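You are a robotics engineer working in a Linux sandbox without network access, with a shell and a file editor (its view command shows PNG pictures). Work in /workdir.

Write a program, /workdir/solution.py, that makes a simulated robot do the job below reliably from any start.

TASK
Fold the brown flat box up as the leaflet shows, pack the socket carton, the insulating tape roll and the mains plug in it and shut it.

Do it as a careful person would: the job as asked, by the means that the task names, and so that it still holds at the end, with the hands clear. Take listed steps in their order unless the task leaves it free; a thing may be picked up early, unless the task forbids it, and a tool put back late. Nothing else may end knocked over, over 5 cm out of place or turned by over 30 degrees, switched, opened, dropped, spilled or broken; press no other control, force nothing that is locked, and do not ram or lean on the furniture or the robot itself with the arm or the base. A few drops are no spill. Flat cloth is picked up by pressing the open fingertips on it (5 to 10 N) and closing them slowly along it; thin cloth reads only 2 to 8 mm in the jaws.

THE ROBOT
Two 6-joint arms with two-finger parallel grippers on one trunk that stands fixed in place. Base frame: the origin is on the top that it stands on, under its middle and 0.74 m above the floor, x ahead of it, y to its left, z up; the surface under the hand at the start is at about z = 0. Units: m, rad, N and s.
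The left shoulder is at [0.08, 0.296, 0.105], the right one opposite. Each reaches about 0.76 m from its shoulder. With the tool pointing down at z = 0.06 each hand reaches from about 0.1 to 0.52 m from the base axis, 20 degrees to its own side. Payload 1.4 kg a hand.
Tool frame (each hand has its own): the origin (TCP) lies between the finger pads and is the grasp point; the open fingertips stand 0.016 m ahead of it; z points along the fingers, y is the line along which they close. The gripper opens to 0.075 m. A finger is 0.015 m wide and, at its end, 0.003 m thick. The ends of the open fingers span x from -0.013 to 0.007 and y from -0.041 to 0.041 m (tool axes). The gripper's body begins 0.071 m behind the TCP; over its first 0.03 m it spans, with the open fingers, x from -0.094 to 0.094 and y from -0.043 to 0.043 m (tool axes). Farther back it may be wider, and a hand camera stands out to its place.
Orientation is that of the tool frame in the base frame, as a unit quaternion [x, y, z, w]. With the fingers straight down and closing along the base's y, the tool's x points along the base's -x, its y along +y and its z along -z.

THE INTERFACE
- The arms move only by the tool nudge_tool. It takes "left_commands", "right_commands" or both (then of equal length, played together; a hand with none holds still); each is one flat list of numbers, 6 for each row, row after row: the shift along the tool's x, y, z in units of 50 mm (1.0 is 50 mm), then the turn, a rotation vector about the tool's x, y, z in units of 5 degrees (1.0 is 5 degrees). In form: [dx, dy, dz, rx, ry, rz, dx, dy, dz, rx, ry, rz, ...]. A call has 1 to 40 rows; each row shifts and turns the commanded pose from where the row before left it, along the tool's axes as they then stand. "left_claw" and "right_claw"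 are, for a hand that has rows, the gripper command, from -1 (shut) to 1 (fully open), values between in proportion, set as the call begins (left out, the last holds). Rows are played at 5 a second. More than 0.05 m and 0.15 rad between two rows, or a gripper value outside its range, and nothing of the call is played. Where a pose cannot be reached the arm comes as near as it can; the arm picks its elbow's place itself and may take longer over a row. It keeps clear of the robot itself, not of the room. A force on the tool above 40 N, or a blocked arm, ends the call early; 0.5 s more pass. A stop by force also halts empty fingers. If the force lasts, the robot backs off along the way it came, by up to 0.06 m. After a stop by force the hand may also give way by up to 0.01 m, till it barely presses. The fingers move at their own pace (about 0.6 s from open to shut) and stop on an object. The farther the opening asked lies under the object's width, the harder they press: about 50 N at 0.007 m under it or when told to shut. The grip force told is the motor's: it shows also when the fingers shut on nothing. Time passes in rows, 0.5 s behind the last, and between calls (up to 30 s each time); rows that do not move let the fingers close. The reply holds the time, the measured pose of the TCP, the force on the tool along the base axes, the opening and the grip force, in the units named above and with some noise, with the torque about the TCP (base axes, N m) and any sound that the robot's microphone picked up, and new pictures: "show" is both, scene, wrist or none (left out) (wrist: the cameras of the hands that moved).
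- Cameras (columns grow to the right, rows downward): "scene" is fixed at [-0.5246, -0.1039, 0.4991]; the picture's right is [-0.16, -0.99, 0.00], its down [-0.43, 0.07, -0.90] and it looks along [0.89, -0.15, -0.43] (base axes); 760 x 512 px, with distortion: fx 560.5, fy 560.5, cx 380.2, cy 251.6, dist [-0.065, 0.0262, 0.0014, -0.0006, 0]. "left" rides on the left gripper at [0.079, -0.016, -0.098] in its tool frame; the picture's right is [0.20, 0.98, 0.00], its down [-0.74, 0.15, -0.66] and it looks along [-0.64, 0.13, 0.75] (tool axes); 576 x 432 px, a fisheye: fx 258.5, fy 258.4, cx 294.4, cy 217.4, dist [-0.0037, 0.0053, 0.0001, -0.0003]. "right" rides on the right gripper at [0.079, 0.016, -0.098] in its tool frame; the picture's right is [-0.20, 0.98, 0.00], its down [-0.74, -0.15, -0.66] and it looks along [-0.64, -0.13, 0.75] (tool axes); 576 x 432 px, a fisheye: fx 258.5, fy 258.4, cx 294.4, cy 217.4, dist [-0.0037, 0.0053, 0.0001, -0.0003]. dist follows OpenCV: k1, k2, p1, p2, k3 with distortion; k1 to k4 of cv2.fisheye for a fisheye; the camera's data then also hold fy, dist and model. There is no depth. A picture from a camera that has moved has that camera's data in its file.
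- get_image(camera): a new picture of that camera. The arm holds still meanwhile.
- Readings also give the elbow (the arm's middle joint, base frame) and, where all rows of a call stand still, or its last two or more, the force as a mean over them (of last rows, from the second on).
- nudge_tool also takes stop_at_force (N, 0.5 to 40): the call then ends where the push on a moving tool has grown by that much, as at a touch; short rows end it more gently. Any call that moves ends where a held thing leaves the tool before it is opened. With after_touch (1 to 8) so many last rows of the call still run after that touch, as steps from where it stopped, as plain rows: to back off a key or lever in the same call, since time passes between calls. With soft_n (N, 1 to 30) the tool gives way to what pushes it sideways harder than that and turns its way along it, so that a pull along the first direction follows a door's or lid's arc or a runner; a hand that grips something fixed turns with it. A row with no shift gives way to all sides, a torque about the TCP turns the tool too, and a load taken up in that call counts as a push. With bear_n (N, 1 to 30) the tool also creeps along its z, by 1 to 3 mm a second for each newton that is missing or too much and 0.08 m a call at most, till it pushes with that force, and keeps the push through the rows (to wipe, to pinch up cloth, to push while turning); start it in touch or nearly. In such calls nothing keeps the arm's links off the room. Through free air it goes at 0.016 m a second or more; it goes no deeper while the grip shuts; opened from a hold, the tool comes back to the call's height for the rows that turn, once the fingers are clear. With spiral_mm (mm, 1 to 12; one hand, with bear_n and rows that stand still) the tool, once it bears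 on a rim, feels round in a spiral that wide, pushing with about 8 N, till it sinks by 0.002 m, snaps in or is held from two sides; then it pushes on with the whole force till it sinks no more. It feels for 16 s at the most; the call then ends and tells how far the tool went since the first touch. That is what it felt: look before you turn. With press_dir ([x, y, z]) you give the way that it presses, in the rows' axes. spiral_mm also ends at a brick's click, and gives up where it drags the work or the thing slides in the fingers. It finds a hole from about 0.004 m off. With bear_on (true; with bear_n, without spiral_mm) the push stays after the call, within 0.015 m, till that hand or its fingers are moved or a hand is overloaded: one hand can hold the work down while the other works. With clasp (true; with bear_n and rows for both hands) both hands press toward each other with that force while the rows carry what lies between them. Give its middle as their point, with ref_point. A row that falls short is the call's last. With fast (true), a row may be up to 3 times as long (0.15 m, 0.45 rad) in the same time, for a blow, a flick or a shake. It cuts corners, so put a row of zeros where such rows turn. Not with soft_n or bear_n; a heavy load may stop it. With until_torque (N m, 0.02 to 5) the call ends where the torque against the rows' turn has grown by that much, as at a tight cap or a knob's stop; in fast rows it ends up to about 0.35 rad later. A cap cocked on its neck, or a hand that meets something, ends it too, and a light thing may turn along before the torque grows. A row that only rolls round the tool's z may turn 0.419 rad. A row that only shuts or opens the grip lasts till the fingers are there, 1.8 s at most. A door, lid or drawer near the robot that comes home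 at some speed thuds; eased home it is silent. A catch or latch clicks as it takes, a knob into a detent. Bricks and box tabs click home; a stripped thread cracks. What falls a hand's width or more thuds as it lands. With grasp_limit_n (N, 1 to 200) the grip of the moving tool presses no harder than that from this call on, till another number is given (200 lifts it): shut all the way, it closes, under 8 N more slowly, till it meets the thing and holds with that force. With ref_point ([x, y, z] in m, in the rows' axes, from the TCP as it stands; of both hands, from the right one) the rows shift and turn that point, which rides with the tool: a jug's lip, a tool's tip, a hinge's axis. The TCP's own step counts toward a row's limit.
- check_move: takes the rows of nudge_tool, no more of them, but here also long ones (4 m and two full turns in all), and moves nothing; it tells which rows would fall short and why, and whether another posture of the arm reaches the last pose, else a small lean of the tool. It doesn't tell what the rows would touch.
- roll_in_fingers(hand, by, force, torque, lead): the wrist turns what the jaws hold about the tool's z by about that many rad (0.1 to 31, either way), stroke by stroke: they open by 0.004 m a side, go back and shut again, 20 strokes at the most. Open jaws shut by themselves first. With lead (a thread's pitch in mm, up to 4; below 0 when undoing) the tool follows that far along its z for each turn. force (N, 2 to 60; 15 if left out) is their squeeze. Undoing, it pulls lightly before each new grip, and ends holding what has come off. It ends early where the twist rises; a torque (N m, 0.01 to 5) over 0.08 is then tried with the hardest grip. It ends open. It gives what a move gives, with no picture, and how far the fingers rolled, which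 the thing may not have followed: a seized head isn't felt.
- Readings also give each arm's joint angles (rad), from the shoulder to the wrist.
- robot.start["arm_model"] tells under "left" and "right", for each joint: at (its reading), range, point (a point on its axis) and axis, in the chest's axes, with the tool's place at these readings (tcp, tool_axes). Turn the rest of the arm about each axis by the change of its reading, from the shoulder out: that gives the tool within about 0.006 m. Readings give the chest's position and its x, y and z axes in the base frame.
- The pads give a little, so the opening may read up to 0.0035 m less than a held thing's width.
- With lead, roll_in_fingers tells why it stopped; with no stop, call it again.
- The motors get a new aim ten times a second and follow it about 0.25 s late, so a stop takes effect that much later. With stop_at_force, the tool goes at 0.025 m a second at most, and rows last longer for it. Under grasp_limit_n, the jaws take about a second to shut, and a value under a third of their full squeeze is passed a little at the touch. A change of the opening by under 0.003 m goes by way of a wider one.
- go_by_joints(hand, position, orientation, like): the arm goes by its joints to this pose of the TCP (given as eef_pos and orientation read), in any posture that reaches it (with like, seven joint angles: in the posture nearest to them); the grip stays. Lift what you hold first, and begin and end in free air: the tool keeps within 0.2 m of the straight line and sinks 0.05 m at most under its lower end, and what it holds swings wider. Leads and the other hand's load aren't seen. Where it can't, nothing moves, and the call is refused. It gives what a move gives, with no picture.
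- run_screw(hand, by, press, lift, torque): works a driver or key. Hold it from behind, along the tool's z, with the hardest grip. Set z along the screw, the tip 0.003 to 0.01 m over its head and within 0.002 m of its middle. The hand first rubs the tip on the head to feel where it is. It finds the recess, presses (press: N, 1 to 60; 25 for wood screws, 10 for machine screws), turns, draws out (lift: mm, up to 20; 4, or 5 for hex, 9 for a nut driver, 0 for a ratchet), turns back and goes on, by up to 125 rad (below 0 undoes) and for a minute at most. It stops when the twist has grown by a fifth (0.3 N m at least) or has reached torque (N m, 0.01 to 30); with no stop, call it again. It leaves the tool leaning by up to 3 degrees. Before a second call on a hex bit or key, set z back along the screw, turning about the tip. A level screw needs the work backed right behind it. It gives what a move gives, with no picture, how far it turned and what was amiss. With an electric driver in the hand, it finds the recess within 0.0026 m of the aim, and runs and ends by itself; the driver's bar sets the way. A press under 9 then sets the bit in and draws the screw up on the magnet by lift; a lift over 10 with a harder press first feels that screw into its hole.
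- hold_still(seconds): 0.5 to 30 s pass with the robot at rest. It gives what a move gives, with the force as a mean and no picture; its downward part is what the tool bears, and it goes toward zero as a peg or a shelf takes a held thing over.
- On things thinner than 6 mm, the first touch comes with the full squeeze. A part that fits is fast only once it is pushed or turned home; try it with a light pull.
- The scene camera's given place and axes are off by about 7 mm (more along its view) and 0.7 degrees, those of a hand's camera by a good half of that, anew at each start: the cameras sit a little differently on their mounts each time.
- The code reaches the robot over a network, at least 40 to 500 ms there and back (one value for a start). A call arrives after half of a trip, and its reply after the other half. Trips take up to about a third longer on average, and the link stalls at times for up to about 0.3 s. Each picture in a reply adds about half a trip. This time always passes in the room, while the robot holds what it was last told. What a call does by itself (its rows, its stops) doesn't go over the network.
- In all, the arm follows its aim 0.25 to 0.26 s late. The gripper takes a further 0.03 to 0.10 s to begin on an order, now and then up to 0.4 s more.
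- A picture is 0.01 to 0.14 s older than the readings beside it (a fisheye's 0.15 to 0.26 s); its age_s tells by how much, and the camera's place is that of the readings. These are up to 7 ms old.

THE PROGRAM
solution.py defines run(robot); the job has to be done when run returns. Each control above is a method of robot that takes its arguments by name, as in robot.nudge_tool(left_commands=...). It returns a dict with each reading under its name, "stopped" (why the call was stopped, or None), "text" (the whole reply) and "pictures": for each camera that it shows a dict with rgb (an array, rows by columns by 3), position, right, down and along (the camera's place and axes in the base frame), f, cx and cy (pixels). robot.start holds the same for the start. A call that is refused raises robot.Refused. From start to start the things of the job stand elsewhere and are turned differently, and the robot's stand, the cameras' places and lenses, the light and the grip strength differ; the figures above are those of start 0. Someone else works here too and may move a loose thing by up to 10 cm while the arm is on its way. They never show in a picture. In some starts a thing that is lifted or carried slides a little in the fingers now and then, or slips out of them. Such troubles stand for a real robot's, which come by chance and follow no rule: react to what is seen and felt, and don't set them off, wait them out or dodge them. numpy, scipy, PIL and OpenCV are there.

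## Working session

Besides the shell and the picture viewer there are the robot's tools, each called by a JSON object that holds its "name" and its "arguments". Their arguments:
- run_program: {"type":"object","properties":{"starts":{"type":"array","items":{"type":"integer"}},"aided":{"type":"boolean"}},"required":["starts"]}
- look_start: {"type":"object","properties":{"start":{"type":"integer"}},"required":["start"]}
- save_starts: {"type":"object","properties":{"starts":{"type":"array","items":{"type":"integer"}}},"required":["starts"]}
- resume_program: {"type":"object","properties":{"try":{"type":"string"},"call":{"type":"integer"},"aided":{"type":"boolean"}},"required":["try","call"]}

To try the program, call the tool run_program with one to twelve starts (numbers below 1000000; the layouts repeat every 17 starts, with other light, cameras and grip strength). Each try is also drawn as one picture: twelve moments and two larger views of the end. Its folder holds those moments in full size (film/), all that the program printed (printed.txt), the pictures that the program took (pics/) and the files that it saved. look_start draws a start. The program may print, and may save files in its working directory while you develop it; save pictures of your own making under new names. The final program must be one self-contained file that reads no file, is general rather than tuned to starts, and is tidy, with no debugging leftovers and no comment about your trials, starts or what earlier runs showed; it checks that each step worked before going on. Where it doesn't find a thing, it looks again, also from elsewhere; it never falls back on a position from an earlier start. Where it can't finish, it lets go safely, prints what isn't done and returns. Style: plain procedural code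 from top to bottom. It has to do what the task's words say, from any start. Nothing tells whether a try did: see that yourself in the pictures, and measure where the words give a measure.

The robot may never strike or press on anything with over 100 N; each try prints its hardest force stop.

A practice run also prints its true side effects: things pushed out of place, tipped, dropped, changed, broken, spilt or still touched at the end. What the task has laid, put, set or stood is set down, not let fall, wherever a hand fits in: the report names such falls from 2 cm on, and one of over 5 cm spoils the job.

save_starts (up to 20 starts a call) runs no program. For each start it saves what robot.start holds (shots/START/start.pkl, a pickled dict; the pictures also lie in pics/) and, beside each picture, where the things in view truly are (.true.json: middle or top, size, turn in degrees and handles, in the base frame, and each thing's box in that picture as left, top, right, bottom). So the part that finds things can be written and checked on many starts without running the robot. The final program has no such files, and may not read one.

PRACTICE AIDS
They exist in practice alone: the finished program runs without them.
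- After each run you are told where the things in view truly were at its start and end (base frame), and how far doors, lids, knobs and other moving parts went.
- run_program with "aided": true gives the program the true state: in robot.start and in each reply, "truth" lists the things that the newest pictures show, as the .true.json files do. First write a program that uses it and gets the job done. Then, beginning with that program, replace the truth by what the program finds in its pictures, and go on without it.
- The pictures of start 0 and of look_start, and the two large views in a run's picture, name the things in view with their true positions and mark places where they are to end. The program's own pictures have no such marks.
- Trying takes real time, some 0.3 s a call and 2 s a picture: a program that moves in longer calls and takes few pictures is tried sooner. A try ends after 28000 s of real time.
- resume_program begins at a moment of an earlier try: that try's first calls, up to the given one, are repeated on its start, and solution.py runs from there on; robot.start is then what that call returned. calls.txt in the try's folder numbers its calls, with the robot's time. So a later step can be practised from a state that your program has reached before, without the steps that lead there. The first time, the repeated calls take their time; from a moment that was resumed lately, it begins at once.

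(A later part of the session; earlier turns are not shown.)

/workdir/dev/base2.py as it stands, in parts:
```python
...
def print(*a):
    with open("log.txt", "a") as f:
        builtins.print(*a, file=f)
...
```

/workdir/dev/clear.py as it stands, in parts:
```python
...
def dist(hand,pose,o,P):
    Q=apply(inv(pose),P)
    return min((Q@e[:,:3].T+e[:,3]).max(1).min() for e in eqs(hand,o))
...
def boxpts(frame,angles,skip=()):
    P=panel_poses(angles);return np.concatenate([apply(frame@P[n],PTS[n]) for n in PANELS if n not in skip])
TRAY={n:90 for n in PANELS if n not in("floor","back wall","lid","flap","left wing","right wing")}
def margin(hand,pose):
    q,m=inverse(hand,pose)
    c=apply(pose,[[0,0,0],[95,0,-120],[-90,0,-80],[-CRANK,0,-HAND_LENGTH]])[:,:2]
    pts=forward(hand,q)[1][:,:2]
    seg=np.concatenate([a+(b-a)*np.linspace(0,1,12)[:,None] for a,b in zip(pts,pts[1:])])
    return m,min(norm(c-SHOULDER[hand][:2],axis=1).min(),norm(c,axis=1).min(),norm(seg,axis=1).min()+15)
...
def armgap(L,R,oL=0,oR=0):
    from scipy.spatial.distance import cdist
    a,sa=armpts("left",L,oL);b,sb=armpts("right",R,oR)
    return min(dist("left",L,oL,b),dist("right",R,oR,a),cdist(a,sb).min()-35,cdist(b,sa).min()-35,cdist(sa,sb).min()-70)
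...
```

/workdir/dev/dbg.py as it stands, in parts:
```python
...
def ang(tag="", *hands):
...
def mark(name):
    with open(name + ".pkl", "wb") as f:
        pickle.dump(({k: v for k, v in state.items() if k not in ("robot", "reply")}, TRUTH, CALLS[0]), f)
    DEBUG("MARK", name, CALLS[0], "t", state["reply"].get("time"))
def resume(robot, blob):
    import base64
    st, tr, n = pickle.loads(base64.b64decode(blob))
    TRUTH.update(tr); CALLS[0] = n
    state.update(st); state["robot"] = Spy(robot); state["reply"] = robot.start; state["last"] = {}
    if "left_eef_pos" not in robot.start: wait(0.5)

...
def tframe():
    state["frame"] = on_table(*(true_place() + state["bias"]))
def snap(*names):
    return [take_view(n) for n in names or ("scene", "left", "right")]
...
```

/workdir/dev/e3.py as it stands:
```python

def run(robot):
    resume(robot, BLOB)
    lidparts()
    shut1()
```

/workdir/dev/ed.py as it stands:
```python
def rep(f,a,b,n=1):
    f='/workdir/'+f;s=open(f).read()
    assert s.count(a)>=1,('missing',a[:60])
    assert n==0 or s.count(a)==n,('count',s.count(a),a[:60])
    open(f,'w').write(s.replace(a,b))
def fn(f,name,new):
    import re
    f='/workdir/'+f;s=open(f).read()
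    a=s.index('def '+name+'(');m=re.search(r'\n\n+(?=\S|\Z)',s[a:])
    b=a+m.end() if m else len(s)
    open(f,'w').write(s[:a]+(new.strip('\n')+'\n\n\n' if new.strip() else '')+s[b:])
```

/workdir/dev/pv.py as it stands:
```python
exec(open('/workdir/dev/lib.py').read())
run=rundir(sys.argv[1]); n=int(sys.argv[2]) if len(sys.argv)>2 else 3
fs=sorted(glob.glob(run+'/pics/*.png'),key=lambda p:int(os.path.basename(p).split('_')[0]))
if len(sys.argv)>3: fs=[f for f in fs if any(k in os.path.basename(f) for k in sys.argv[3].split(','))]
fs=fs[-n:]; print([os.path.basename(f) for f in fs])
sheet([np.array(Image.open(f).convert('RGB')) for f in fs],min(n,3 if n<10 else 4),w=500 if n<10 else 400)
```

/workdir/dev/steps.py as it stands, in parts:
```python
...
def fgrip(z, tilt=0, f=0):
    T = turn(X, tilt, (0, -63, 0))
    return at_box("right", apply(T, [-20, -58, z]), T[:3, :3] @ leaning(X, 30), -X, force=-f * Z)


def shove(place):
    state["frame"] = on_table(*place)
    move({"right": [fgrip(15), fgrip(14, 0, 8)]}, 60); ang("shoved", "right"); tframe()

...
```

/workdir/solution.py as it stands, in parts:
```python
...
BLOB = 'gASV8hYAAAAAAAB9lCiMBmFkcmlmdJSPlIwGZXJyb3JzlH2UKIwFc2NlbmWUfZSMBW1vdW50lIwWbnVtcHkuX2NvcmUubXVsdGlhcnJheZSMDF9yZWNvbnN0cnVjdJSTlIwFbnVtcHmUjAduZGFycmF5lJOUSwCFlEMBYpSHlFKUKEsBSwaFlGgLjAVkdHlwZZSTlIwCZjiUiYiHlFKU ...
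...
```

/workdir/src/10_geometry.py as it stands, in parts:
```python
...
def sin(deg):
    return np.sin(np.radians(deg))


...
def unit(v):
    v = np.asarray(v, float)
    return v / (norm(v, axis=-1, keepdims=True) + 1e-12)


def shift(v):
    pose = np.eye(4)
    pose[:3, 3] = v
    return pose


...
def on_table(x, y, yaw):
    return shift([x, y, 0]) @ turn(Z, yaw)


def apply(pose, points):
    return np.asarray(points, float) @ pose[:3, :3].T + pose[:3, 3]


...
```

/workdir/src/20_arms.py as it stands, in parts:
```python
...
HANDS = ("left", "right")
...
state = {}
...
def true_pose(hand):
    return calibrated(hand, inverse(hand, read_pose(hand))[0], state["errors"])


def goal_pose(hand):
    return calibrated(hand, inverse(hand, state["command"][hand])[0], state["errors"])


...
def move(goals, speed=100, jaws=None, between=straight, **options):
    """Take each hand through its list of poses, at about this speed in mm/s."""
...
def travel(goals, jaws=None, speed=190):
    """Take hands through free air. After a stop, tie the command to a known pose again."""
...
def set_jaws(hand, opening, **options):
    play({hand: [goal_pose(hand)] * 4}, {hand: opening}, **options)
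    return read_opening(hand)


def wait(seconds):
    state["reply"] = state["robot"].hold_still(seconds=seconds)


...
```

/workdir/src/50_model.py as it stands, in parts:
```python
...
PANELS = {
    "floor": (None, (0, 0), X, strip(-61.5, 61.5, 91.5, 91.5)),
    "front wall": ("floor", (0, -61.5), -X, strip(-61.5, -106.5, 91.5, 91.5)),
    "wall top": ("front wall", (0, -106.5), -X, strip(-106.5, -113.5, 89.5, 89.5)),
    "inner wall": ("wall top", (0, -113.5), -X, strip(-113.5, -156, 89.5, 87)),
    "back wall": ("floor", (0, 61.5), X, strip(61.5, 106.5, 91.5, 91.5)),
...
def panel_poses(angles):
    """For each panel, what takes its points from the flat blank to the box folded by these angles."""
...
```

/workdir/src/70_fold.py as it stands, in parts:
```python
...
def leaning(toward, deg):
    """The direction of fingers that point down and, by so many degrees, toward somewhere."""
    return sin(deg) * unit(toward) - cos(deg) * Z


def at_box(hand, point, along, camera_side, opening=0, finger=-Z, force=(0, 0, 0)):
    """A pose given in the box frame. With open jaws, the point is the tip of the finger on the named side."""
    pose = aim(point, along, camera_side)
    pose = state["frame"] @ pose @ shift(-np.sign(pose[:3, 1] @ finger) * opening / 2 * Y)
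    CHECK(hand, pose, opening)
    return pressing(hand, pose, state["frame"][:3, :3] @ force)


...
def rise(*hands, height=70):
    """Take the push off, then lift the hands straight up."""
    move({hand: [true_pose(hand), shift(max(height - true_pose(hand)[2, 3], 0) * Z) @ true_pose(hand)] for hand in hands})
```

```bash
cd /workdir && ./lg | tail -n +15; python3 dev/pv.py 042 3
```

```text
247 held |  
249 open l[-89 144 93.7] F[2 -1 0] o24.1 | bw=35 lid=-0 Lw=86 fl=-1 
250 rel l[-91 173 138.3] F[-1 -1 -3] o24.1 |  
251 shoved r[-19 -60 13.1] F[-1 -1 10] o8.6 |  ([0.327, -0.072, 0.002], -6.0, 0)
255 pinch l[29 207 99.5] F[-1 1 -0] o1.7 r[-20 -59 13.1] F[0 1 9] o8.6 |  
   ! 256 [('left hand out of reach, approached as far as the arm can', 'row 15 (row 15: the arm would meet the other arm; short by 0.003 m and 0.052 rad)')]
256 top l[31 208 31.9] F[-1 3 1] o1.7 | fl=121 ([0.328, -0.072, 0.002], -6.0, 0)
257 held |  
259 open l[31 214 57.8] F[1 -1 -0] o24.4 | fl=72 
260 rel l[-5 211 96.4] F[1 1 -1] o24.4 |  
265 done | bw=14 
MARK parts 265 t 541.8
270 hold r[-12 -99 -2.5] F[-4 -1 8] o0.1 |  ([0.329, -0.071, 0.002], -6.0, 0)
271 under l[-1 208 6.2] F[8 5 -3] o0.2 |  
MARK shut0 271 t 553.2
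272 (30, 0) l[1 186 74.4] F[4 2 -1] o0.2 r[-12 -99 -2.4] F[-1 -1 8] o0.1 | bw=26 ([0.328, -0.073, 0.006], -6.0, 4)
273 (60, 3) l[-2 129 127.9] F[9 3 -0] o0.2 r[-12 -98 -2.2] F[0 -2 11] o0.1 | bw=29 ([0.325, -0.105, 0.017], -5.0, 15)
274 (88, 10) l[-5 49 143.4] F[4 0 0] o0.2 r[-12 -98 -1.7] F[1 -2 10] o0.1 | bw=37 lid=2 ([0.327, -0.1, 0.035], -6.0, 34)
275 (90, 25) l[-4 19 136.7] F[-4 5 -1] o0.2 r[-12 -97 -1.4] F[-2 -2 10] o0.1 |  ([0.327, -0.101, 0.046], -6.0, 47)
276 (90, 38) l[-4 -2 132.5] F[-5 5 1] o0.2 r[-12 -98 -1.7] F[-2 -3 9] o0.1 | bw=65 
277 (90, 48) l[-3 -14 119.3] F[3 1 4] o0.2 r[-12 -98 -2.1] F[-5 -3 10] o0.1 | Lb=90 Rb=90 bw=90 ([0.328, -0.1, 0.043], -7.0, 43)
278 (90, 60) l[-4 -16 118.3] F[-7 13 4] o0.2 r[-12 -99 -1.7] F[1 0 9] o0.1 |  ([0.328, -0.101, 0.044], -7.0, 44)
281 seen |  
MARK shut1 281 t 563.1
['331_scene.png', '332_left.png', '333_right.png']
```

View /workdir/v/a.png

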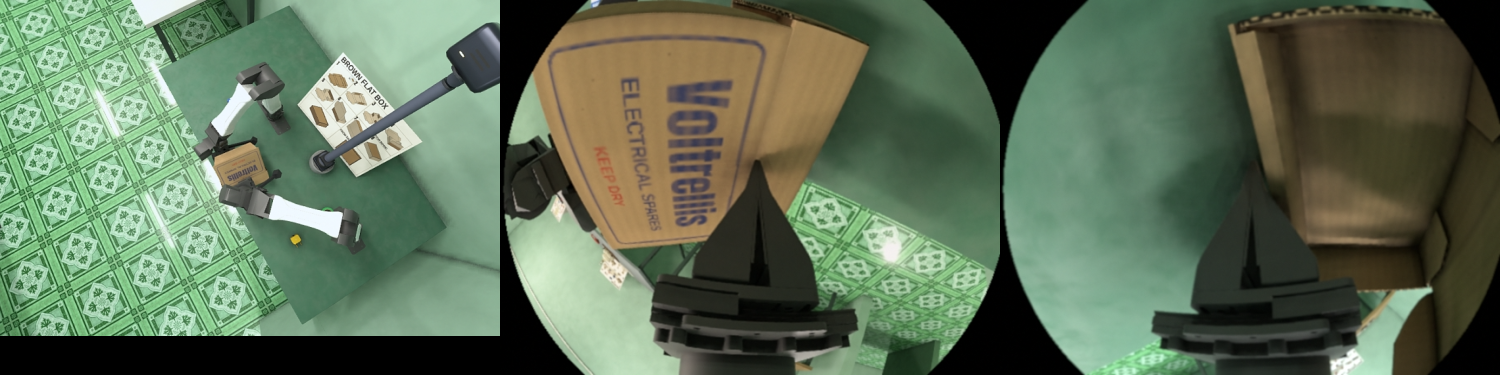

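```bash
cd /workdir/dev && python3 - <<'E'
from ed import *
fn('dev/steps.py','lidtip','''
def lidtip(bw, lid, lean, lift=0, r=88, push=0, down=0, opening=34, x=20):
    P = panel_poses({"back wall": bw, "lid": lid})["lid"]
    return at_box("left", apply(P, [x, 106.5 + r, lift]), unit(leaning(-Y, lean) + 0.25 * X * sin(bw + lid)), -X, opening, Y, push * P[:3, 2] - down * Z)

def flapflat(top):
    hand = "left"
    def tip(a, lean, lift=-2, push=0, bw=0):
        P = panel_poses({"back wall": bw, "flap": a})["flap"]
        return at_box(hand, apply(P, [0, 220 + 27, lift]), leaning(-Y, lean), -X, force=push * P[:3, 2])
    travel({hand: [shift(40 * Z) @ tip(60, 50, -25, 0, 12), tip(60, 50, -20, 0, 12)]}, {hand: 0})
    for a, lean, push, bw in ((80, 50, 2, 10), (105, 45, 4, 7), (130, 35, 8, 2), (150, 25, 10, 0), (top, 15, 14, 0)):
        move({hand: [tip(a, lean, -2, push, bw)]}, 60); ang(str(a), hand)
    wait(25)
    move({hand: [tip(150, 25), tip(120, 35, -4, 0, 5), tip(90, 45, -12, 0, 10)]}, 60); snap("scene"); ang("rel", hand)
    mark("flapflat")
''')
fn('dev/steps.py','shut1','''
def shut1():
    hand, holder = "left", "right"
    travel({hand: [lidtip(0, 0, 65, 50, 150)]}, {hand: 34})
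    move({hand: [lidtip(0, 0, 65, 8, 150), lidtip(0, 0, 65, 8, 104)]}); ang("under", hand)
    for bw, lid, lean, r, push, down in ((30, 0, 65, 100, 1, 0), (60, 3, 60, 90, 1, 0), (86, 10, 42, 88, 3, 0), (88, 19, 36, 88, 3, 1), (75, 38, 30, 86, 2, 4), (60, 60, 22, 84, 1, 6)):
        move({hand: [lidtip(bw, lid, lean, -1, r, push, down)]}, 60); ang(str((bw, lid)), hand, holder)
    move({holder: [fgrip(14)]}); set_jaws(holder, 26); ang("open", holder)
    move({holder: [goal_pose(holder) @ shift(-60 * Z)]}); travel({holder: [at_box(holder, [0, -130, 70], leaning(Y, 45), -X)]}); snap(); ang("alone", hand)
    mark("shut0")
    for bw, lid, lean in ((70, 62, 12), (82, 62, 3), (88, 66, 0), (88, 74, 0), (89, 82, 8)):
        move({hand: [lidtip(bw, lid, lean, -1, 84, 1, 4)]}, 40); ang(str((bw, lid)), hand)
    snap(); ang("seen")
    mark("shut1")
''')
open('e3.py','w').write('''
def run(robot):
    resume(robot, BLOB)
    flapflat(172)
    shut1()
''')
E
cd .. && ./mk dev/e3.py runs/042_start2/parts.pkl && echo ok
```

```text
ok
```

{"name": "resume_program", "arguments": {"try": "042_start2", "call": 265, "aided": true}}

```text
start 2: the program ran to its end; ended at 603 s after 33 calls; force stops 0; side effects: spares box roll is still touched; spares box lid is still touched; spares box flap is still touched; spares box right dust is still touched; picture: runs/043_start2/film.png
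truly, at the start (base frame, m): brown flat box middle [0.275, -0.038, 0.002], turned 93.0 degrees; socket carton middle [0.197, -0.431, 0.013], turned -90.0 degrees; brown flat box inside top [0.273, -0.038, 0.003], turned 93.0 degrees; insulating tape roll middle [0.09, 0.14, 0.009], turned -172.0 degrees; mains plug middle [0.232, 0.222, 0.01], turned 81.0 degrees; brown flat box left front ear middle [0.367, -0.147, 0.002], turned to -0.0 degrees (shut 90.0, open 0.0); brown flat box left side middle [0.28, -0.152, 0.002], turned to 0.0 degrees (shut 90.0, open 0.0); brown flat box right front ear middle [0.356, 0.081, 0.002], turned to -0.0 degrees (shut 90.0, open 0.0); brown flat box left back ear middle [0.197, -0.155, 0.002], turned to 0.0 degrees (shut 90.0, open 0.0); brown flat box right side middle [0.269, 0.076, 0.002], turned to 0.0 degrees (shut 90.0, open 0.0); brown flat box wall top middle [0.385, -0.032, 0.002], turned to -0.0 degrees (shut 90.0, open 0.0); brown flat box inner wall middle [0.41, -0.031, 0.002], turned to -0.0 degrees (shut 90.0, open 0.0); brown flat box front wall middle [0.359, -0.033, 0.002], turned to -0.0 degrees (shut 90.0, open 0.0); brown flat box right back ear middle [0.186, 0.072, 0.002], turned to 0.0 degrees (shut 90.0, open 0.0); brown flat box left lid wing middle [0.114, -0.149, 0.002], turned to 0.0 degrees (shut 90.0, open 0.0); brown flat box back wall middle [0.191, -0.042, 0.002], turned to -0.0 degrees (shut 90.0, open 0.0)
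truly, at the end (base frame, m): brown flat box middle [0.307, -0.203, 0.019], turned -7.0 degrees; socket carton middle [0.197, -0.431, 0.013], turned -90.0 degrees; brown flat box inside top [0.307, -0.201, 0.02], turned -7.0 degrees; insulating tape roll middle [0.098, 0.199, 0.009], turned -125.0 degrees; mains plug middle [0.268, 0.225, 0.01], turned 90.0 degrees; brown flat box lid middle [0.323, -0.083, 0.066], turned to 58.3 degrees (shut 90.0, open 0.0); brown flat box wall top middle [0.302, -0.247, 0.079], turned to 82.8 degrees (shut 90.0, open 0.0); brown flat box inner wall middle [0.301, -0.249, 0.057], turned to 96.2 degrees (shut 90.0, open 0.0); brown flat box front wall middle [0.301, -0.256, 0.058], turned to 89.4 degrees (shut 90.0, open 0.0); brown flat box back wall middle [0.317, -0.122, 0.007], turned to 28.8 degrees (shut 90.0, open 0.0); brown flat box lid flap middle [0.323, -0.083, 0.121], turned to 104.8 degrees (shut 90.0, open 0.0); brown flat box right lid wing middle [0.411, -0.109, 0.073], turned to 76.5 degrees (shut 90.0, open 0.0); brown flat box right back ear middle [0.381, -0.149, 0.024], turned to 88.2 degrees (shut 90.0, open 0.0); brown flat box left front ear middle [0.238, -0.245, 0.058], turned to 89.6 degrees (shut 90.0, open 0.0); brown flat box right side middle [0.399, -0.209, 0.04], turned to 88.9 degrees (shut 90.0, open 0.0); brown flat box left back ear middle [0.249, -0.132, 0.025], turned to 87.4 degrees (shut 90.0, open 0.0)
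truly, parts that move: brown flat box left front ear turns from 90 (shut) to 0 (open) degrees: -0 at the start, -0 to 89.8 on the way, 89.6 at the end; brown flat box left side turns from 90 (shut) to 0 (open) degrees: 0 at the start, 0 to 89 on the way, 88.9 at the end; brown flat box right front ear turns from 90 (shut) to 0 (open) degrees: -0 at the start, -0 to -0 on the way, -0 at the end; brown flat box left back ear turns from 90 (shut) to 0 (open) degrees: 0 at the start, 0 to 90.1 on the way, 87.4 at the end; brown flat box right side turns from 90 (shut) to 0 (open) degrees: 0 at the start, 0 to 89 on the way, 88.9 at the end; brown flat box wall top turns from 90 (shut) to 0 (open) degrees: -0 at the start, -0 to 84.1 on the way, 82.8 at the end; brown flat box inner wall turns from 90 (shut) to 0 (open) degrees: -0 at the start, -0 to 96.7 on the way, 96.2 at the end; brown flat box front wall turns from 90 (shut) to 0 (open) degrees: -0 at the start, -0 to 90.4 on the way, 89.4 at the end
```

```bash
cd /workdir && ./lg; python3 dev/pv.py 043 6
```

```text
== 043_start2
267 80 l[-1 218 57.7] F[-0 2 0] o0.1 | Ls=89 Rs=89 Lf=90 Rf=90? Lb=88 Rb=88? fw=90 wt=84 iw=97 bw=14? Lw=86 Rw=86 fl=72 
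268 105 l[-1 211 47.0] F[9 7 1] o0.1 | fl=103 
269 130 l[-1 210 21.2] F[-3 6 1] o0.1 | fl=125 
270 150 l[-1 203 9.0] F[0 5 5] o0.1 | bw=0 fl=160 
271 172 l[-2 203 4.1] F[-4 4 11] o0.1 | fl=172 
274 rel l[1 225 59.0] F[-5 -3 0] o0.1 | fl=104 
MARK flapflat 274 t 577.7
276 under l[21 208 21.4] F[5 5 -1] o34.1 | bw=6? fl=134 
277 (30, 0) l[21 182 89.8] F[2 3 4] o34.1 r[-21 -59 13.2] F[1 -1 7] o8.7 | fl=110 
278 (60, 3) l[20 120 133.8] F[-1 2 -2] o34.1 r[-21 -59 13.2] F[-1 0 7] o8.7 | lid=5 fl=105 
279 (86, 10) l[17 42 145.9] F[0 1 -2] o34.2 r[-21 -59 13.2] F[-0 -1 8] o8.7 | Lb=89 bw=88 lid=7 
280 (88, 19) l[17 24 141.3] F[-3 5 -1] o34.2 r[-21 -59 13.2] F[-0 -0 8] o8.7 | bw=91 lid=15 
281 (75, 38) l[18 24 132.1] F[0 0 4] o34.2 r[-21 -59 13.2] F[0 -0 9] o8.7 | lid=17 fl=117 
   ! 282 [('left hand out of reach, approached as far as the arm can', 'row 2 (row 2: the arm would meet the other arm; short by 0.004 m and 0.035 rad)')]
282 (60, 60) l[19 29 115.4] F[1 -1 1] o34.3 r[-21 -59 13.2] F[-0 0 7] o8.7 | Rb=90 lid=15 fl=141 
   ! 283 [('right hand out of reach, approached as far as the arm can', 'row 1 (row 1: the arm would meet the other arm; short by 0.012 m and 0.035 rad)')]
284 open r[-25 -61 5.3] F[2 1 4] o25.7 |  
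290 alone l[19 29 114.9] F[-1 2 1] o34.3 | lid=13 ([0.327, -0.074, 0.002], -6.0, 0)
MARK shut0 290 t 596.5
291 (70, 62) l[14 15 80.4] F[-4 3 -1] o33.8 | bw=53 lid=4 fl=112 ([0.309, -0.178, 0.002], -6.0, 0)
   ? left [ 20. -16.  98.] unreachable [0.9  1.07 0.24 1.7  1.64 0.79]
292 (82, 62) l[13 -4 72.4] F[-6 9 -0] o34.0 | Rb=88 lid=9 fl=104 ([0.306, -0.194, 0.002], -7.0, 0)
   ? left [ 20. -28.  86.] unreachable [0.92 1.11 0.24 1.72 1.65 0.81]
293 (88, 66) l[14 -13 63.8] F[12 -7 9] o34.5 | bw=48 lid=16 fl=112 ([0.306, -0.201, 0.002], -8.0, 0)
   ? left [ 20. -33.  75.] unreachable [0.92 1.14 0.24 1.71 1.63 0.81]
294 (88, 74) l[14 -12 56.9] F[-4 3 6] o34.4 | bw=41 lid=27 Rw=83 ([0.307, -0.206, 0.004], -7.0, 2)
   ? left [ 20. -37.  64.] unreachable [0.88 1.15 0.24 1.63 1.5  0.78]
295 (89, 82) l[15 -20 44.9] F[9 -9 7] o34.2 | Lb=87 bw=30 lid=58 Rw=77 fl=105 ([0.307, -0.203, 0.019], -7.0, 16)
298 seen |  
MARK shut1 298 t 603.1
['342_scene.png', '343_left.png', '344_right.png', '350_scene.png', '351_left.png', '352_right.png']
```

View /workdir/v/a.png

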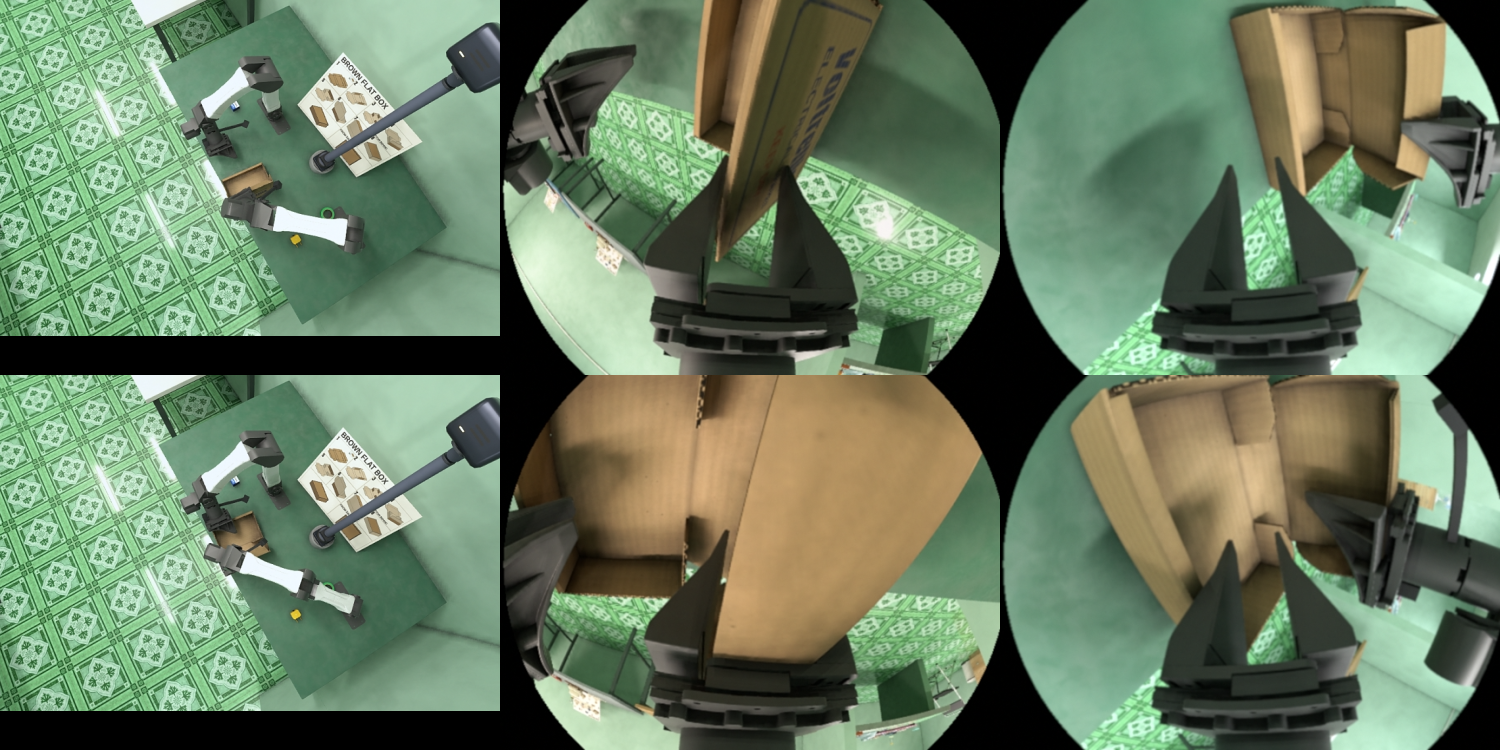

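```bash
cd /workdir && cat > dev/t6.py <<'E'
exec(open('/workdir/dev/clear.py').read())
A=dict(TRAY,**{"left wing":86,"right wing":86,"flap":104})
def L(bw,lid,lean,r=100,x=0,cam=-X):
    P=panel_poses({"back wall":bw,"lid":lid})["lid"]
    return at_box("left",apply(P,[x,106.5+r,-1]),leaning(-Y,lean),cam)
for place in ((310,-60,30),(310,-60,45),(290,-40,45),(300,-20,60),(300,0,45)):
  state["frame"]=on_table(*place)
  for lean in (15,25):
    R=at_box("right",[0,-57,49],leaning(Y,lean),Y)
    for cam in (-X,Y):
      out=[]
      for p in ((10,0,55),(50,0,55),(90,10,55),(90,45,50),(90,70,40),(90,80,40)):
        l=L(*p,cam=cam);out.append("%3.0f/%5.2f/%3.0f/%3.0f"%(armgap(l,R,0,40),*margin("left",l),dist("right",R,40,boxpts(state["frame"],dict(A,**{"back wall":p[0],"lid":p[1]}),TRAY))))
      print(place,lean,cam[1],np.round(margin("right",R),2),*out)
state["frame"]=on_table(310,-70,0)
for x,z,lean in ((-55,30,50),(-60,35,55),(-50,25,50)):
    R=at_box("right",[x,-58,z],leaning(X,lean),-X)
    print(x,z,lean,dist("right",R,9,boxpts(state["frame"],A,[n for n in PANELS if n!="left side"])),[round(dist("right",R,9,boxpts(state["frame"],dict(A,**{"back wall":90,"lid":a}),TRAY))) for a in (30,40,50,55,60,65,70)])
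E
python3 dev/t6.py
```

```text
(310, -60, 30) 15 -0.0 [  0.43 313.34] 179/ 0.01/115/ 45 123/ 0.36/151/ 45  34/ 0.68/156/ 26  12/ 0.66/189/ 23 -11/ 0.66/216/  2   0/ 0.66/220/  2
(310, -60, 30) 15 1.0 [  0.43 313.34] 144/ 0.10/ 87/ 45 122/ 0.49/132/ 45  29/ 0.88/239/ 26  -8/ 1.08/241/ 23 -16/ 0.90/238/  2 -19/ 0.92/238/  2
(310, -60, 30) 25 -0.0 [  0.41 320.36] 190/ 0.01/115/ 41 134/ 0.36/151/ 41  54/ 0.68/156/ 41  29/ 0.66/189/ 29   9/ 0.66/216/  3  15/ 0.66/220/  2
(310, -60, 30) 25 1.0 [  0.41 320.36] 163/ 0.10/ 87/ 41 128/ 0.49/132/ 41  46/ 0.88/239/ 41  10/ 1.08/241/ 29 -16/ 0.90/238/  3 -16/ 0.92/238/  2
(310, -60, 45) 15 -0.0 [  0.31 312.69] 179/-0.06/ 84/ 45 123/ 0.31/ 82/ 45  34/ 0.41/143/ 26  12/ 0.42/195/ 23 -11/ 0.41/231/  2   0/ 0.41/236/  2
(310, -60, 45) 15 1.0 [  0.31 312.69] 144/ 0.14/107/ 45 122/ 0.52/145/ 45  29/ 0.89/187/ 26  -8/ 1.09/211/ 23 -16/ 0.89/228/  2 -19/ 0.92/231/  2
(310, -60, 45) 25 -0.0 [  0.23 319.2 ] 190/-0.06/ 84/ 41 134/ 0.31/ 82/ 41  54/ 0.41/143/ 41  29/ 0.42/195/ 29   9/ 0.41/231/  3  15/ 0.41/236/  2
(310, -60, 45) 25 1.0 [  0.23 319.2 ] 163/ 0.14/107/ 41 128/ 0.52/145/ 41  46/ 0.89/187/ 41  10/ 1.09/211/ 29 -16/ 0.89/228/  3 -16/ 0.92/231/  2
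(290, -40, 45) 15 -0.0 [  0.34 289.8 ] 179/-0.04/ 60/ 45 123/ 0.29/ 85/ 45  34/ 0.39/120/ 26  12/ 0.41/170/ 23 -11/ 0.41/205/  2   0/ 0.41/209/  2
(290, -40, 45) 15 1.0 [  0.34 289.8 ] 144/ 0.13/ 90/ 45 122/ 0.49/122/ 45  29/ 0.81/180/ 26  -8/ 0.99/197/ 23 -16/ 1.02/211/  2 -19/ 1.04/214/  2
(290, -40, 45) 25 -0.0 [  0.29 310.25] 190/-0.04/ 60/ 41 134/ 0.29/ 85/ 41  54/ 0.39/120/ 41  29/ 0.41/170/ 29   9/ 0.41/205/  3  15/ 0.41/209/  2
(290, -40, 45) 25 1.0 [  0.29 310.25] 163/ 0.13/ 90/ 41 128/ 0.49/122/ 41  46/ 0.81/180/ 41  10/ 0.99/197/ 29 -16/ 1.02/211/  3 -16/ 1.04/214/  2
(300, -20, 60) 15 -0.0 [  0.18 297.35] 179/-0.87/ 50/ 45 123/-0.32/ 41/ 45  34/ 0.13/130/ 26  12/ 0.19/189/ 23 -11/ 0.19/227/  2   0/ 0.20/232/  2
(300, -20, 60) 15 1.0 [  0.18 297.35] 144/ 0.36/142/ 45 122/ 0.63/133/ 45  29/ 0.87/150/ 26  -8/ 1.00/182/ 23 -16/ 1.03/201/  2 -19/ 1.06/205/  2
(300, -20, 60) 25 -0.0 [  0.06 310.63] 190/-0.87/ 50/ 41 134/-0.32/ 41/ 41  54/ 0.13/130/ 41  29/ 0.19/189/ 29   9/ 0.19/227/  3  15/ 0.20/232/  2
(300, -20, 60) 25 1.0 [  0.06 310.63] 163/ 0.36/142/ 41 128/ 0.63/133/ 41  46/ 0.87/150/ 41  10/ 1.00/182/ 29 -16/ 1.03/201/  3 -16/ 1.06/205/  2
(300, 0, 45) 15 -0.0 [  0.32 297.39] 179/-0.41/ 28/ 45 123/ 0.27/ 76/ 45  34/ 0.49/135/ 26  12/ 0.49/173/ 23 -11/ 0.49/204/  2   0/ 0.49/208/  2
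(300, 0, 45) 15 1.0 [  0.32 297.39] 144/ 0.10/ 49/ 45 122/ 0.44/ 84/ 45  29/ 0.73/187/ 26  -8/ 0.89/222/ 23 -16/ 1.08/232/  2 -19/ 1.05/234/  2
(300, 0, 45) 25 -0.0 [  0.27 310.96] 190/-0.41/ 28/ 41 134/ 0.27/ 76/ 41  54/ 0.49/135/ 41  29/ 0.49/173/ 29   9/ 0.49/204/  3  15/ 0.49/208/  2
(300, 0, 45) 25 1.0 [  0.27 310.96] 163/ 0.10/ 49/ 41 128/ 0.44/ 84/ 41  46/ 0.73/187/ 41  10/ 0.89/222/ 29 -16/ 1.08/232/  3 -16/ 1.05/234/  2
-55 30 50 3.4389922203256447 [-4, -4, -10, -5, -5, -8, -8]
-60 35 55 1.2378332133302479 [3, 1, 1, 0, -3, -5, -5]
-50 25 50 2.8227080531751767 [-6, -8, -11, -12, -7, -9, -8]
```

```bash
cd /workdir/dev && python3 - <<'E'
from ed import *
fn('dev/steps.py','lidtip','''
def lidtip(bw, lid, lean, lift=0, r=100, push=0, down=0, x=25):
    P = panel_poses({"back wall": bw, "lid": lid})["lid"]
    return at_box("left", apply(P, [x, 106.5 + r, lift]), leaning(-Y, lean), -X, force=push * P[:3, 2] - down * Z)
''')
fn('dev/steps.py','shut1','''
def shut1():
    hand, holder = "left", "right"
    travel({hand: [lidtip(0, 0, 55, 70, 165)]}, {hand: 0})
    shove((310, -90, 25))
    move({holder: [fgrip(14)]}); set_jaws(holder, 30); rise(holder)
    hold = lambda z, f=0, g=0: at_box(holder, [-35, -57, z], leaning(Y, 22), Y, force=(0, g, -f))
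    travel({holder: [hold(75)], hand: [lidtip(0, 0, 55, 50, 150)]}, {holder: 0}); snap("right")
    move({holder: [hold(52), hold(50, 22)]}, 60); ang("hold", holder); snap("right")
    move({hand: [lidtip(0, 0, 55, 8, 140), lidtip(0, 0, 55, 8, 100)]}); ang("under", hand)
    mark("shut0")
    for bw, lid, lean, push, g in ((30, 0, 55, 1, 1), (60, 3, 55, 1, 3), (88, 10, 55, 2, 5), (90, 25, 52, 3, 4), (90, 40, 50, 3, 2), (90, 50, 45, 3, 1), (90, 60, 40, 3, 0), (90, 70, 40, 3, 0)):
        move({hand: [lidtip(bw, lid, lean, -1, 98, push)], holder: [hold(50, 22, g)]}, 60); ang(str((bw, lid)), hand, holder)
    move({holder: [hold(52), shift(state["frame"][:3, :3] @ [0, -60, 10]) @ hold(52)]}, 60); ang("alone", hand)
    mark("shut1")
    for lid, push in ((80, 4), (90, 6), (90, 15), (90, 25)):
        move({hand: [lidtip(90, lid, 30, -1, 98, push)]}, 40); ang(str(lid), hand)
    snap(); mark("shut2")
    move({hand: [lidtip(90, 90, 30, -1, 98), lidtip(90, 70, 30, -1, 98)]}, 40); ang("rel", hand)
    wait(10); snap(); ang("seen")
''')
open('e3.py','w').write('''
def run(robot):
    resume(robot, BLOB)
    shut1()
''')
E
cd .. && ./mk dev/e3.py runs/043_start2/flapflat.pkl && echo ok
```

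```text
ok
```

{"name": "resume_program", "arguments": {"try": "043_start2", "call": 274, "aided": true}}

```text
start 2: the program ran to its end; ended at 630 s after 31 calls; force stops 0; side effects: spares box lid is still touched; picture: runs/044_start2/film.png
truly, at the start (base frame, m): brown flat box middle [0.275, -0.038, 0.002], turned 93.0 degrees; socket carton middle [0.197, -0.431, 0.013], turned -90.0 degrees; brown flat box inside top [0.273, -0.038, 0.003], turned 93.0 degrees; insulating tape roll middle [0.09, 0.14, 0.009], turned -172.0 degrees; mains plug middle [0.232, 0.222, 0.01], turned 81.0 degrees; brown flat box left front ear middle [0.367, -0.147, 0.002], turned to -0.0 degrees (shut 90.0, open 0.0); brown flat box left side middle [0.28, -0.152, 0.002], turned to 0.0 degrees (shut 90.0, open 0.0); brown flat box right front ear middle [0.356, 0.081, 0.002], turned to -0.0 degrees (shut 90.0, open 0.0); brown flat box left back ear middle [0.197, -0.155, 0.002], turned to 0.0 degrees (shut 90.0, open 0.0); brown flat box right side middle [0.269, 0.076, 0.002], turned to 0.0 degrees (shut 90.0, open 0.0); brown flat box wall top middle [0.385, -0.032, 0.002], turned to -0.0 degrees (shut 90.0, open 0.0); brown flat box inner wall middle [0.41, -0.031, 0.002], turned to -0.0 degrees (shut 90.0, open 0.0); brown flat box front wall middle [0.359, -0.033, 0.002], turned to -0.0 degrees (shut 90.0, open 0.0); brown flat box right back ear middle [0.186, 0.072, 0.002], turned to 0.0 degrees (shut 90.0, open 0.0); brown flat box left lid wing middle [0.114, -0.149, 0.002], turned to 0.0 degrees (shut 90.0, open 0.0); brown flat box back wall middle [0.191, -0.042, 0.002], turned to -0.0 degrees (shut 90.0, open 0.0)
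truly, at the end (base frame, m): brown flat box middle [0.316, -0.088, 0.002], turned 23.0 degrees; socket carton middle [0.197, -0.431, 0.013], turned -90.0 degrees; insulating tape roll middle [0.098, 0.199, 0.009], turned -125.0 degrees; mains plug middle [0.268, 0.225, 0.01], turned 90.0 degrees; brown flat box lid flap middle [0.333, -0.129, 0.062], turned to 103.3 degrees (shut 90.0, open 0.0); brown flat box lid middle [0.311, -0.078, 0.063], turned to 77.2 degrees (shut 90.0, open 0.0); brown flat box wall top middle [0.338, -0.142, 0.047], turned to 83.0 degrees (shut 90.0, open 0.0); brown flat box inner wall middle [0.337, -0.139, 0.025], turned to 96.0 degrees (shut 90.0, open 0.0); brown flat box right lid wing middle [0.395, -0.051, 0.049], turned to 87.7 degrees (shut 90.0, open 0.0); brown flat box front wall middle [0.34, -0.145, 0.024], turned to 89.4 degrees (shut 90.0, open 0.0); brown flat box right side middle [0.4, -0.053, 0.024], turned to 89.6 degrees (shut 90.0, open 0.0); brown flat box back wall middle [0.291, -0.03, 0.024], turned to 85.3 degrees (shut 90.0, open 0.0); brown flat box left lid wing middle [0.233, -0.119, 0.049], turned to 87.7 degrees (shut 90.0, open 0.0); brown flat box left side middle [0.231, -0.124, 0.024], turned to 89.6 degrees (shut 90.0, open 0.0); brown flat box left back ear middle [0.232, -0.06, 0.024], turned to 89.2 degrees (shut 90.0, open 0.0)
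truly, parts that move: brown flat box left front ear turns from 90 (shut) to 0 (open) degrees: -0 at the start, -0 to 89.6 on the way, 89.6 at the end; brown flat box left side turns from 90 (shut) to 0 (open) degrees: 0 at the start, 0 to 89.6 on the way, 89.6 at the end; brown flat box right front ear turns from 90 (shut) to 0 (open) degrees: -0 at the start, -0 to 90.3 on the way, 89.6 at the end; brown flat box left back ear turns from 90 (shut) to 0 (open) degrees: 0 at the start, 0 to 90.2 on the way, 89.2 at the end; brown flat box right side turns from 90 (shut) to 0 (open) degrees: 0 at the start, 0 to 89.6 on the way, 89.6 at the end; brown flat box wall top turns from 90 (shut) to 0 (open) degrees: -0 at the start, -0 to 83.9 on the way, 83 at the end; brown flat box inner wall turns from 90 (shut) to 0 (open) degrees: -0 at the start, -0 to 96.7 on the way, 96 at the end; brown flat box front wall turns from 90 (shut) to 0 (open) degrees: -0 at the start, -0 to 90.6 on the way, 89.4 at the end
```

```bash
cd /workdir && ./lg; python3 dev/pv.py 044 6 left,right
```

```text
== 044_start2
276 shoved r[-18 -58 13.3] F[-1 -1 10] o8.6 | Ls=89 Rs=89 Lf=90? Rf=90 Lb=88 Rb=88 fw=90 wt=84 iw=97 bw=6 Lw=86? Rw=86 fl=104 ([0.313, -0.088, 0.002], 24.0, 0)
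282 hold r[-40 -62 44.6] F[0 1 19] o0.0 |  ([0.315, -0.088, 0.002], 24.0, 1)
284 under l[25 208 7.8] F[-1 3 1] o0.0 |  
MARK shut0 284 t 592.8
285 (30, 0) l[24 187 72.2] F[5 -1 -4] o0.0 r[-40 -60 44.5] F[3 -1 19] o0.0 | bw=30 lid=2 ([0.315, -0.088, 0.002], 24.0, 0)
286 (60, 3) l[24 133 124.2] F[-0 4 -2] o0.0 r[-40 -59 45.0] F[2 -4 19] o0.0 | bw=56 lid=5 ([0.315, -0.088, 0.003], 24.0, 1)
287 (88, 10) l[24 56 138.8] F[-3 6 -2] o0.0 r[-41 -58 45.0] F[-1 -3 17] o0.0 | bw=88 lid=7 ([0.315, -0.088, 0.002], 23.0, 0)
288 (90, 25) l[24 25 132.8] F[-1 5 -0] o0.0 r[-40 -59 44.9] F[3 -2 20] o0.0 | Rb=90 bw=91 lid=22 
289 (90, 40) l[24 3 120.2] F[-1 6 2] o0.0 r[-40 -59 44.7] F[1 -1 17] o0.0 | lid=38 ([0.315, -0.088, 0.002], 23.0, 1)
290 (90, 50) l[24 -9 108.5] F[-3 9 -1] o0.0 r[-40 -59 44.6] F[1 0 18] o0.0 | lid=48 
291 (90, 60) l[24 -19 95.6] F[-1 3 0] o0.0 r[-40 -61 44.5] F[-0 -0 15] o0.0 | lid=59 
292 (90, 70) l[24 -27 78.6] F[-1 4 2] o0.0 r[-40 -61 44.5] F[1 0 17] o0.0 | lid=71 
293 alone l[24 -27 78.6] F[-0 2 1] o0.0 |  ([0.315, -0.088, 0.002], 23.0, 0)
MARK shut1 293 t 606.8
294 80 l[25 -31 56.4] F[-2 7 -0] o0.0 | lid=85 Lw=87 
295 90 l[26 -31 42.0] F[2 -1 8] o0.0 | lid=93 Rw=88 
296 90 l[24 -31 39.1] F[-2 8 12] o0.0 |  
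297 90 l[23 -29 31.7] F[-1 7 24] o0.0 |  
MARK shut2 300 t 613.2
301 rel l[24 -29 78.4] F[1 3 -4] o0.0 | Lb=89 bw=85 lid=78 
305 seen |  ([0.316, -0.088, 0.002], 23.0, 0)
['337_right.png', '339_right.png', '356_left.png', '357_right.png', '361_left.png', '362_right.png']
```

View /workdir/v/a.png

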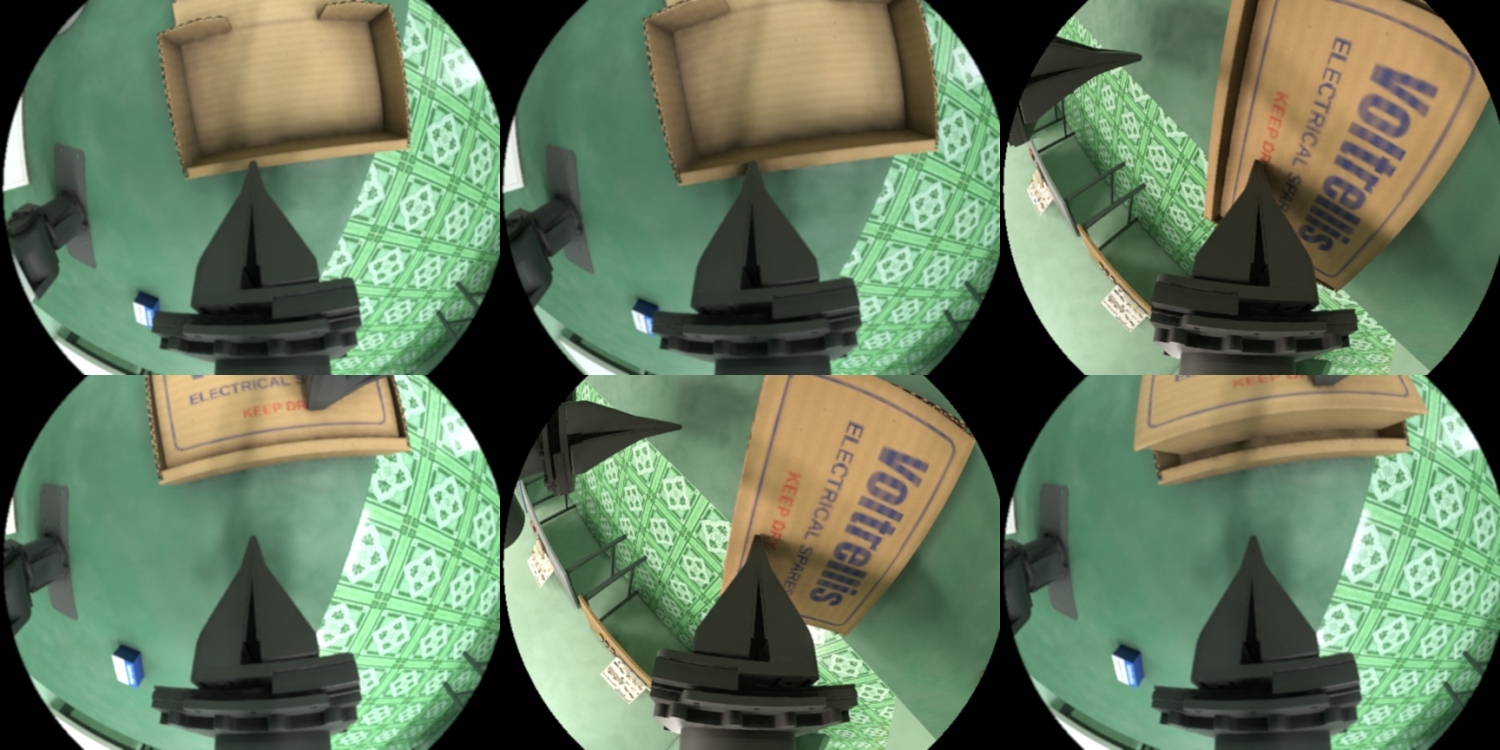

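```bash
cd /workdir/dev && python3 - <<'E'
from ed import *
fn('dev/steps.py','lidtip','''
def lidtip(bw, lid, lean, lift=0, r=100, push=0, opening=0, x=25):
    P = panel_poses({"back wall": bw, "lid": lid})["lid"]
    return at_box("left", apply(P, [x, 106.5 + r, lift]), leaning(-Y, lean), -X, opening, -Y, force=push * P[:3, 2])

def steer(goals, offsets, times, tag, gain=0.8):
    for _ in range(times):
        move({h: [shift(offsets[h]) @ goals[h]] for h in goals}, 50)
        for h in goals:
            offsets[h] = offsets[h] + gain * (goals[h][:3, 3] - true_pose(h)[:3, 3])
        ang(tag + " %.0f %.0f" % tuple(norm(offsets[h]) for h in HANDS), *goals)
''')
fn('dev/steps.py','shut1','''
def shut1():
    hand, holder = "left", "right"
    travel({hand: [lidtip(0, 0, 55, 70, 165)]}, {hand: 0})
    shove((310, -90, 25))
    move({holder: [fgrip(14)]}); set_jaws(holder, 30); rise(holder)
    hold = lambda z, f=0, g=0: at_box(holder, [-35, -54, z], leaning(Y, 28), Y, force=(0, g, -f))
    travel({holder: [hold(75)], hand: [lidtip(0, 0, 55, 50, 150)]}, {holder: 0}); snap("right")
    move({holder: [hold(52), hold(50, 5), hold(50, 20)]}, 60); ang("hold", holder); snap("right")
    move({hand: [lidtip(0, 0, 55, 8, 140), lidtip(0, 0, 55, 8, 100)]}); ang("under", hand)
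    for bw, lid, lean, r, push, g, o in ((30, 0, 55, 98, 1, 1, 0), (60, 3, 55, 85, 1, 3, 0), (70, 3, 55, 75, 1, 3, 75), (88, 10, 55, 62, 4, 6, 75), (90, 25, 52, 60, 5, 5, 75), (90, 40, 50, 60, 5, 3, 75), (90, 56, 47, 59, 5, 1, 75)):
        move({hand: [lidtip(bw, lid, lean, -1, r, push, o)], holder: [hold(50, 20, g)]}, 60, {hand: o}); ang(str((bw, lid)), hand, holder)
    move({holder: [hold(52), shift(state["frame"][:3, :3] @ [0, -60, 10]) @ hold(52)]}, 60); ang("alone", hand)
    travel({holder: [at_box(holder, [-10, -105, 55], leaning(Y, 0), -X)]}); snap(); ang("ready", hand); tframe()
    mark("shut1")

def shut2():
    hand, holder = "left", "right"
    offsets = {hand: goal_pose(hand)[:3, 3] - true_pose(hand)[:3, 3], holder: np.zeros(3)}
    tuck = lambda y, lean: at_box(holder, [-10, y, 55], leaning(Y, lean), -X)
    L = lidtip(90, 63, 42, -1, 61, 0, 75)
    for y, lean, n in ((-90, -3, 2), (-75, -3, 1), (-65, 3, 1), (-56, 12, 1), (-47, 25, 3)):
        steer({hand: L, holder: tuck(y, lean)}, offsets, n, str(y))
    snap(); mark("shut2")
    steer({hand: lidtip(90, 79, 28, -1, 66, 0, 75), holder: tuck(-47, 28)}, offsets, 3, "in")
    snap()
    move({holder: [tuck(-50, 28), tuck(-90, 28)]}); ang("off", hand)
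    move({hand: [lidtip(90, 92, 17, -1, 69, 12, 75)]}, 40); ang("down", hand)
    wait(25)
    move({hand: [lidtip(90, 90, 17, -1, 66, 0, 75), lidtip(90, 90, 17, -50, 60, 0, 75)]}, 40); ang("rel", hand)
    wait(20); snap(); ang("seen")
''')
open('e3.py','w').write('''
def run(robot):
    resume(robot, BLOB)
    shut1()
    shut2()
''')
E
cd .. && ./mk dev/e3.py runs/042_start2/parts.pkl && echo ok
```

```text
ok
```

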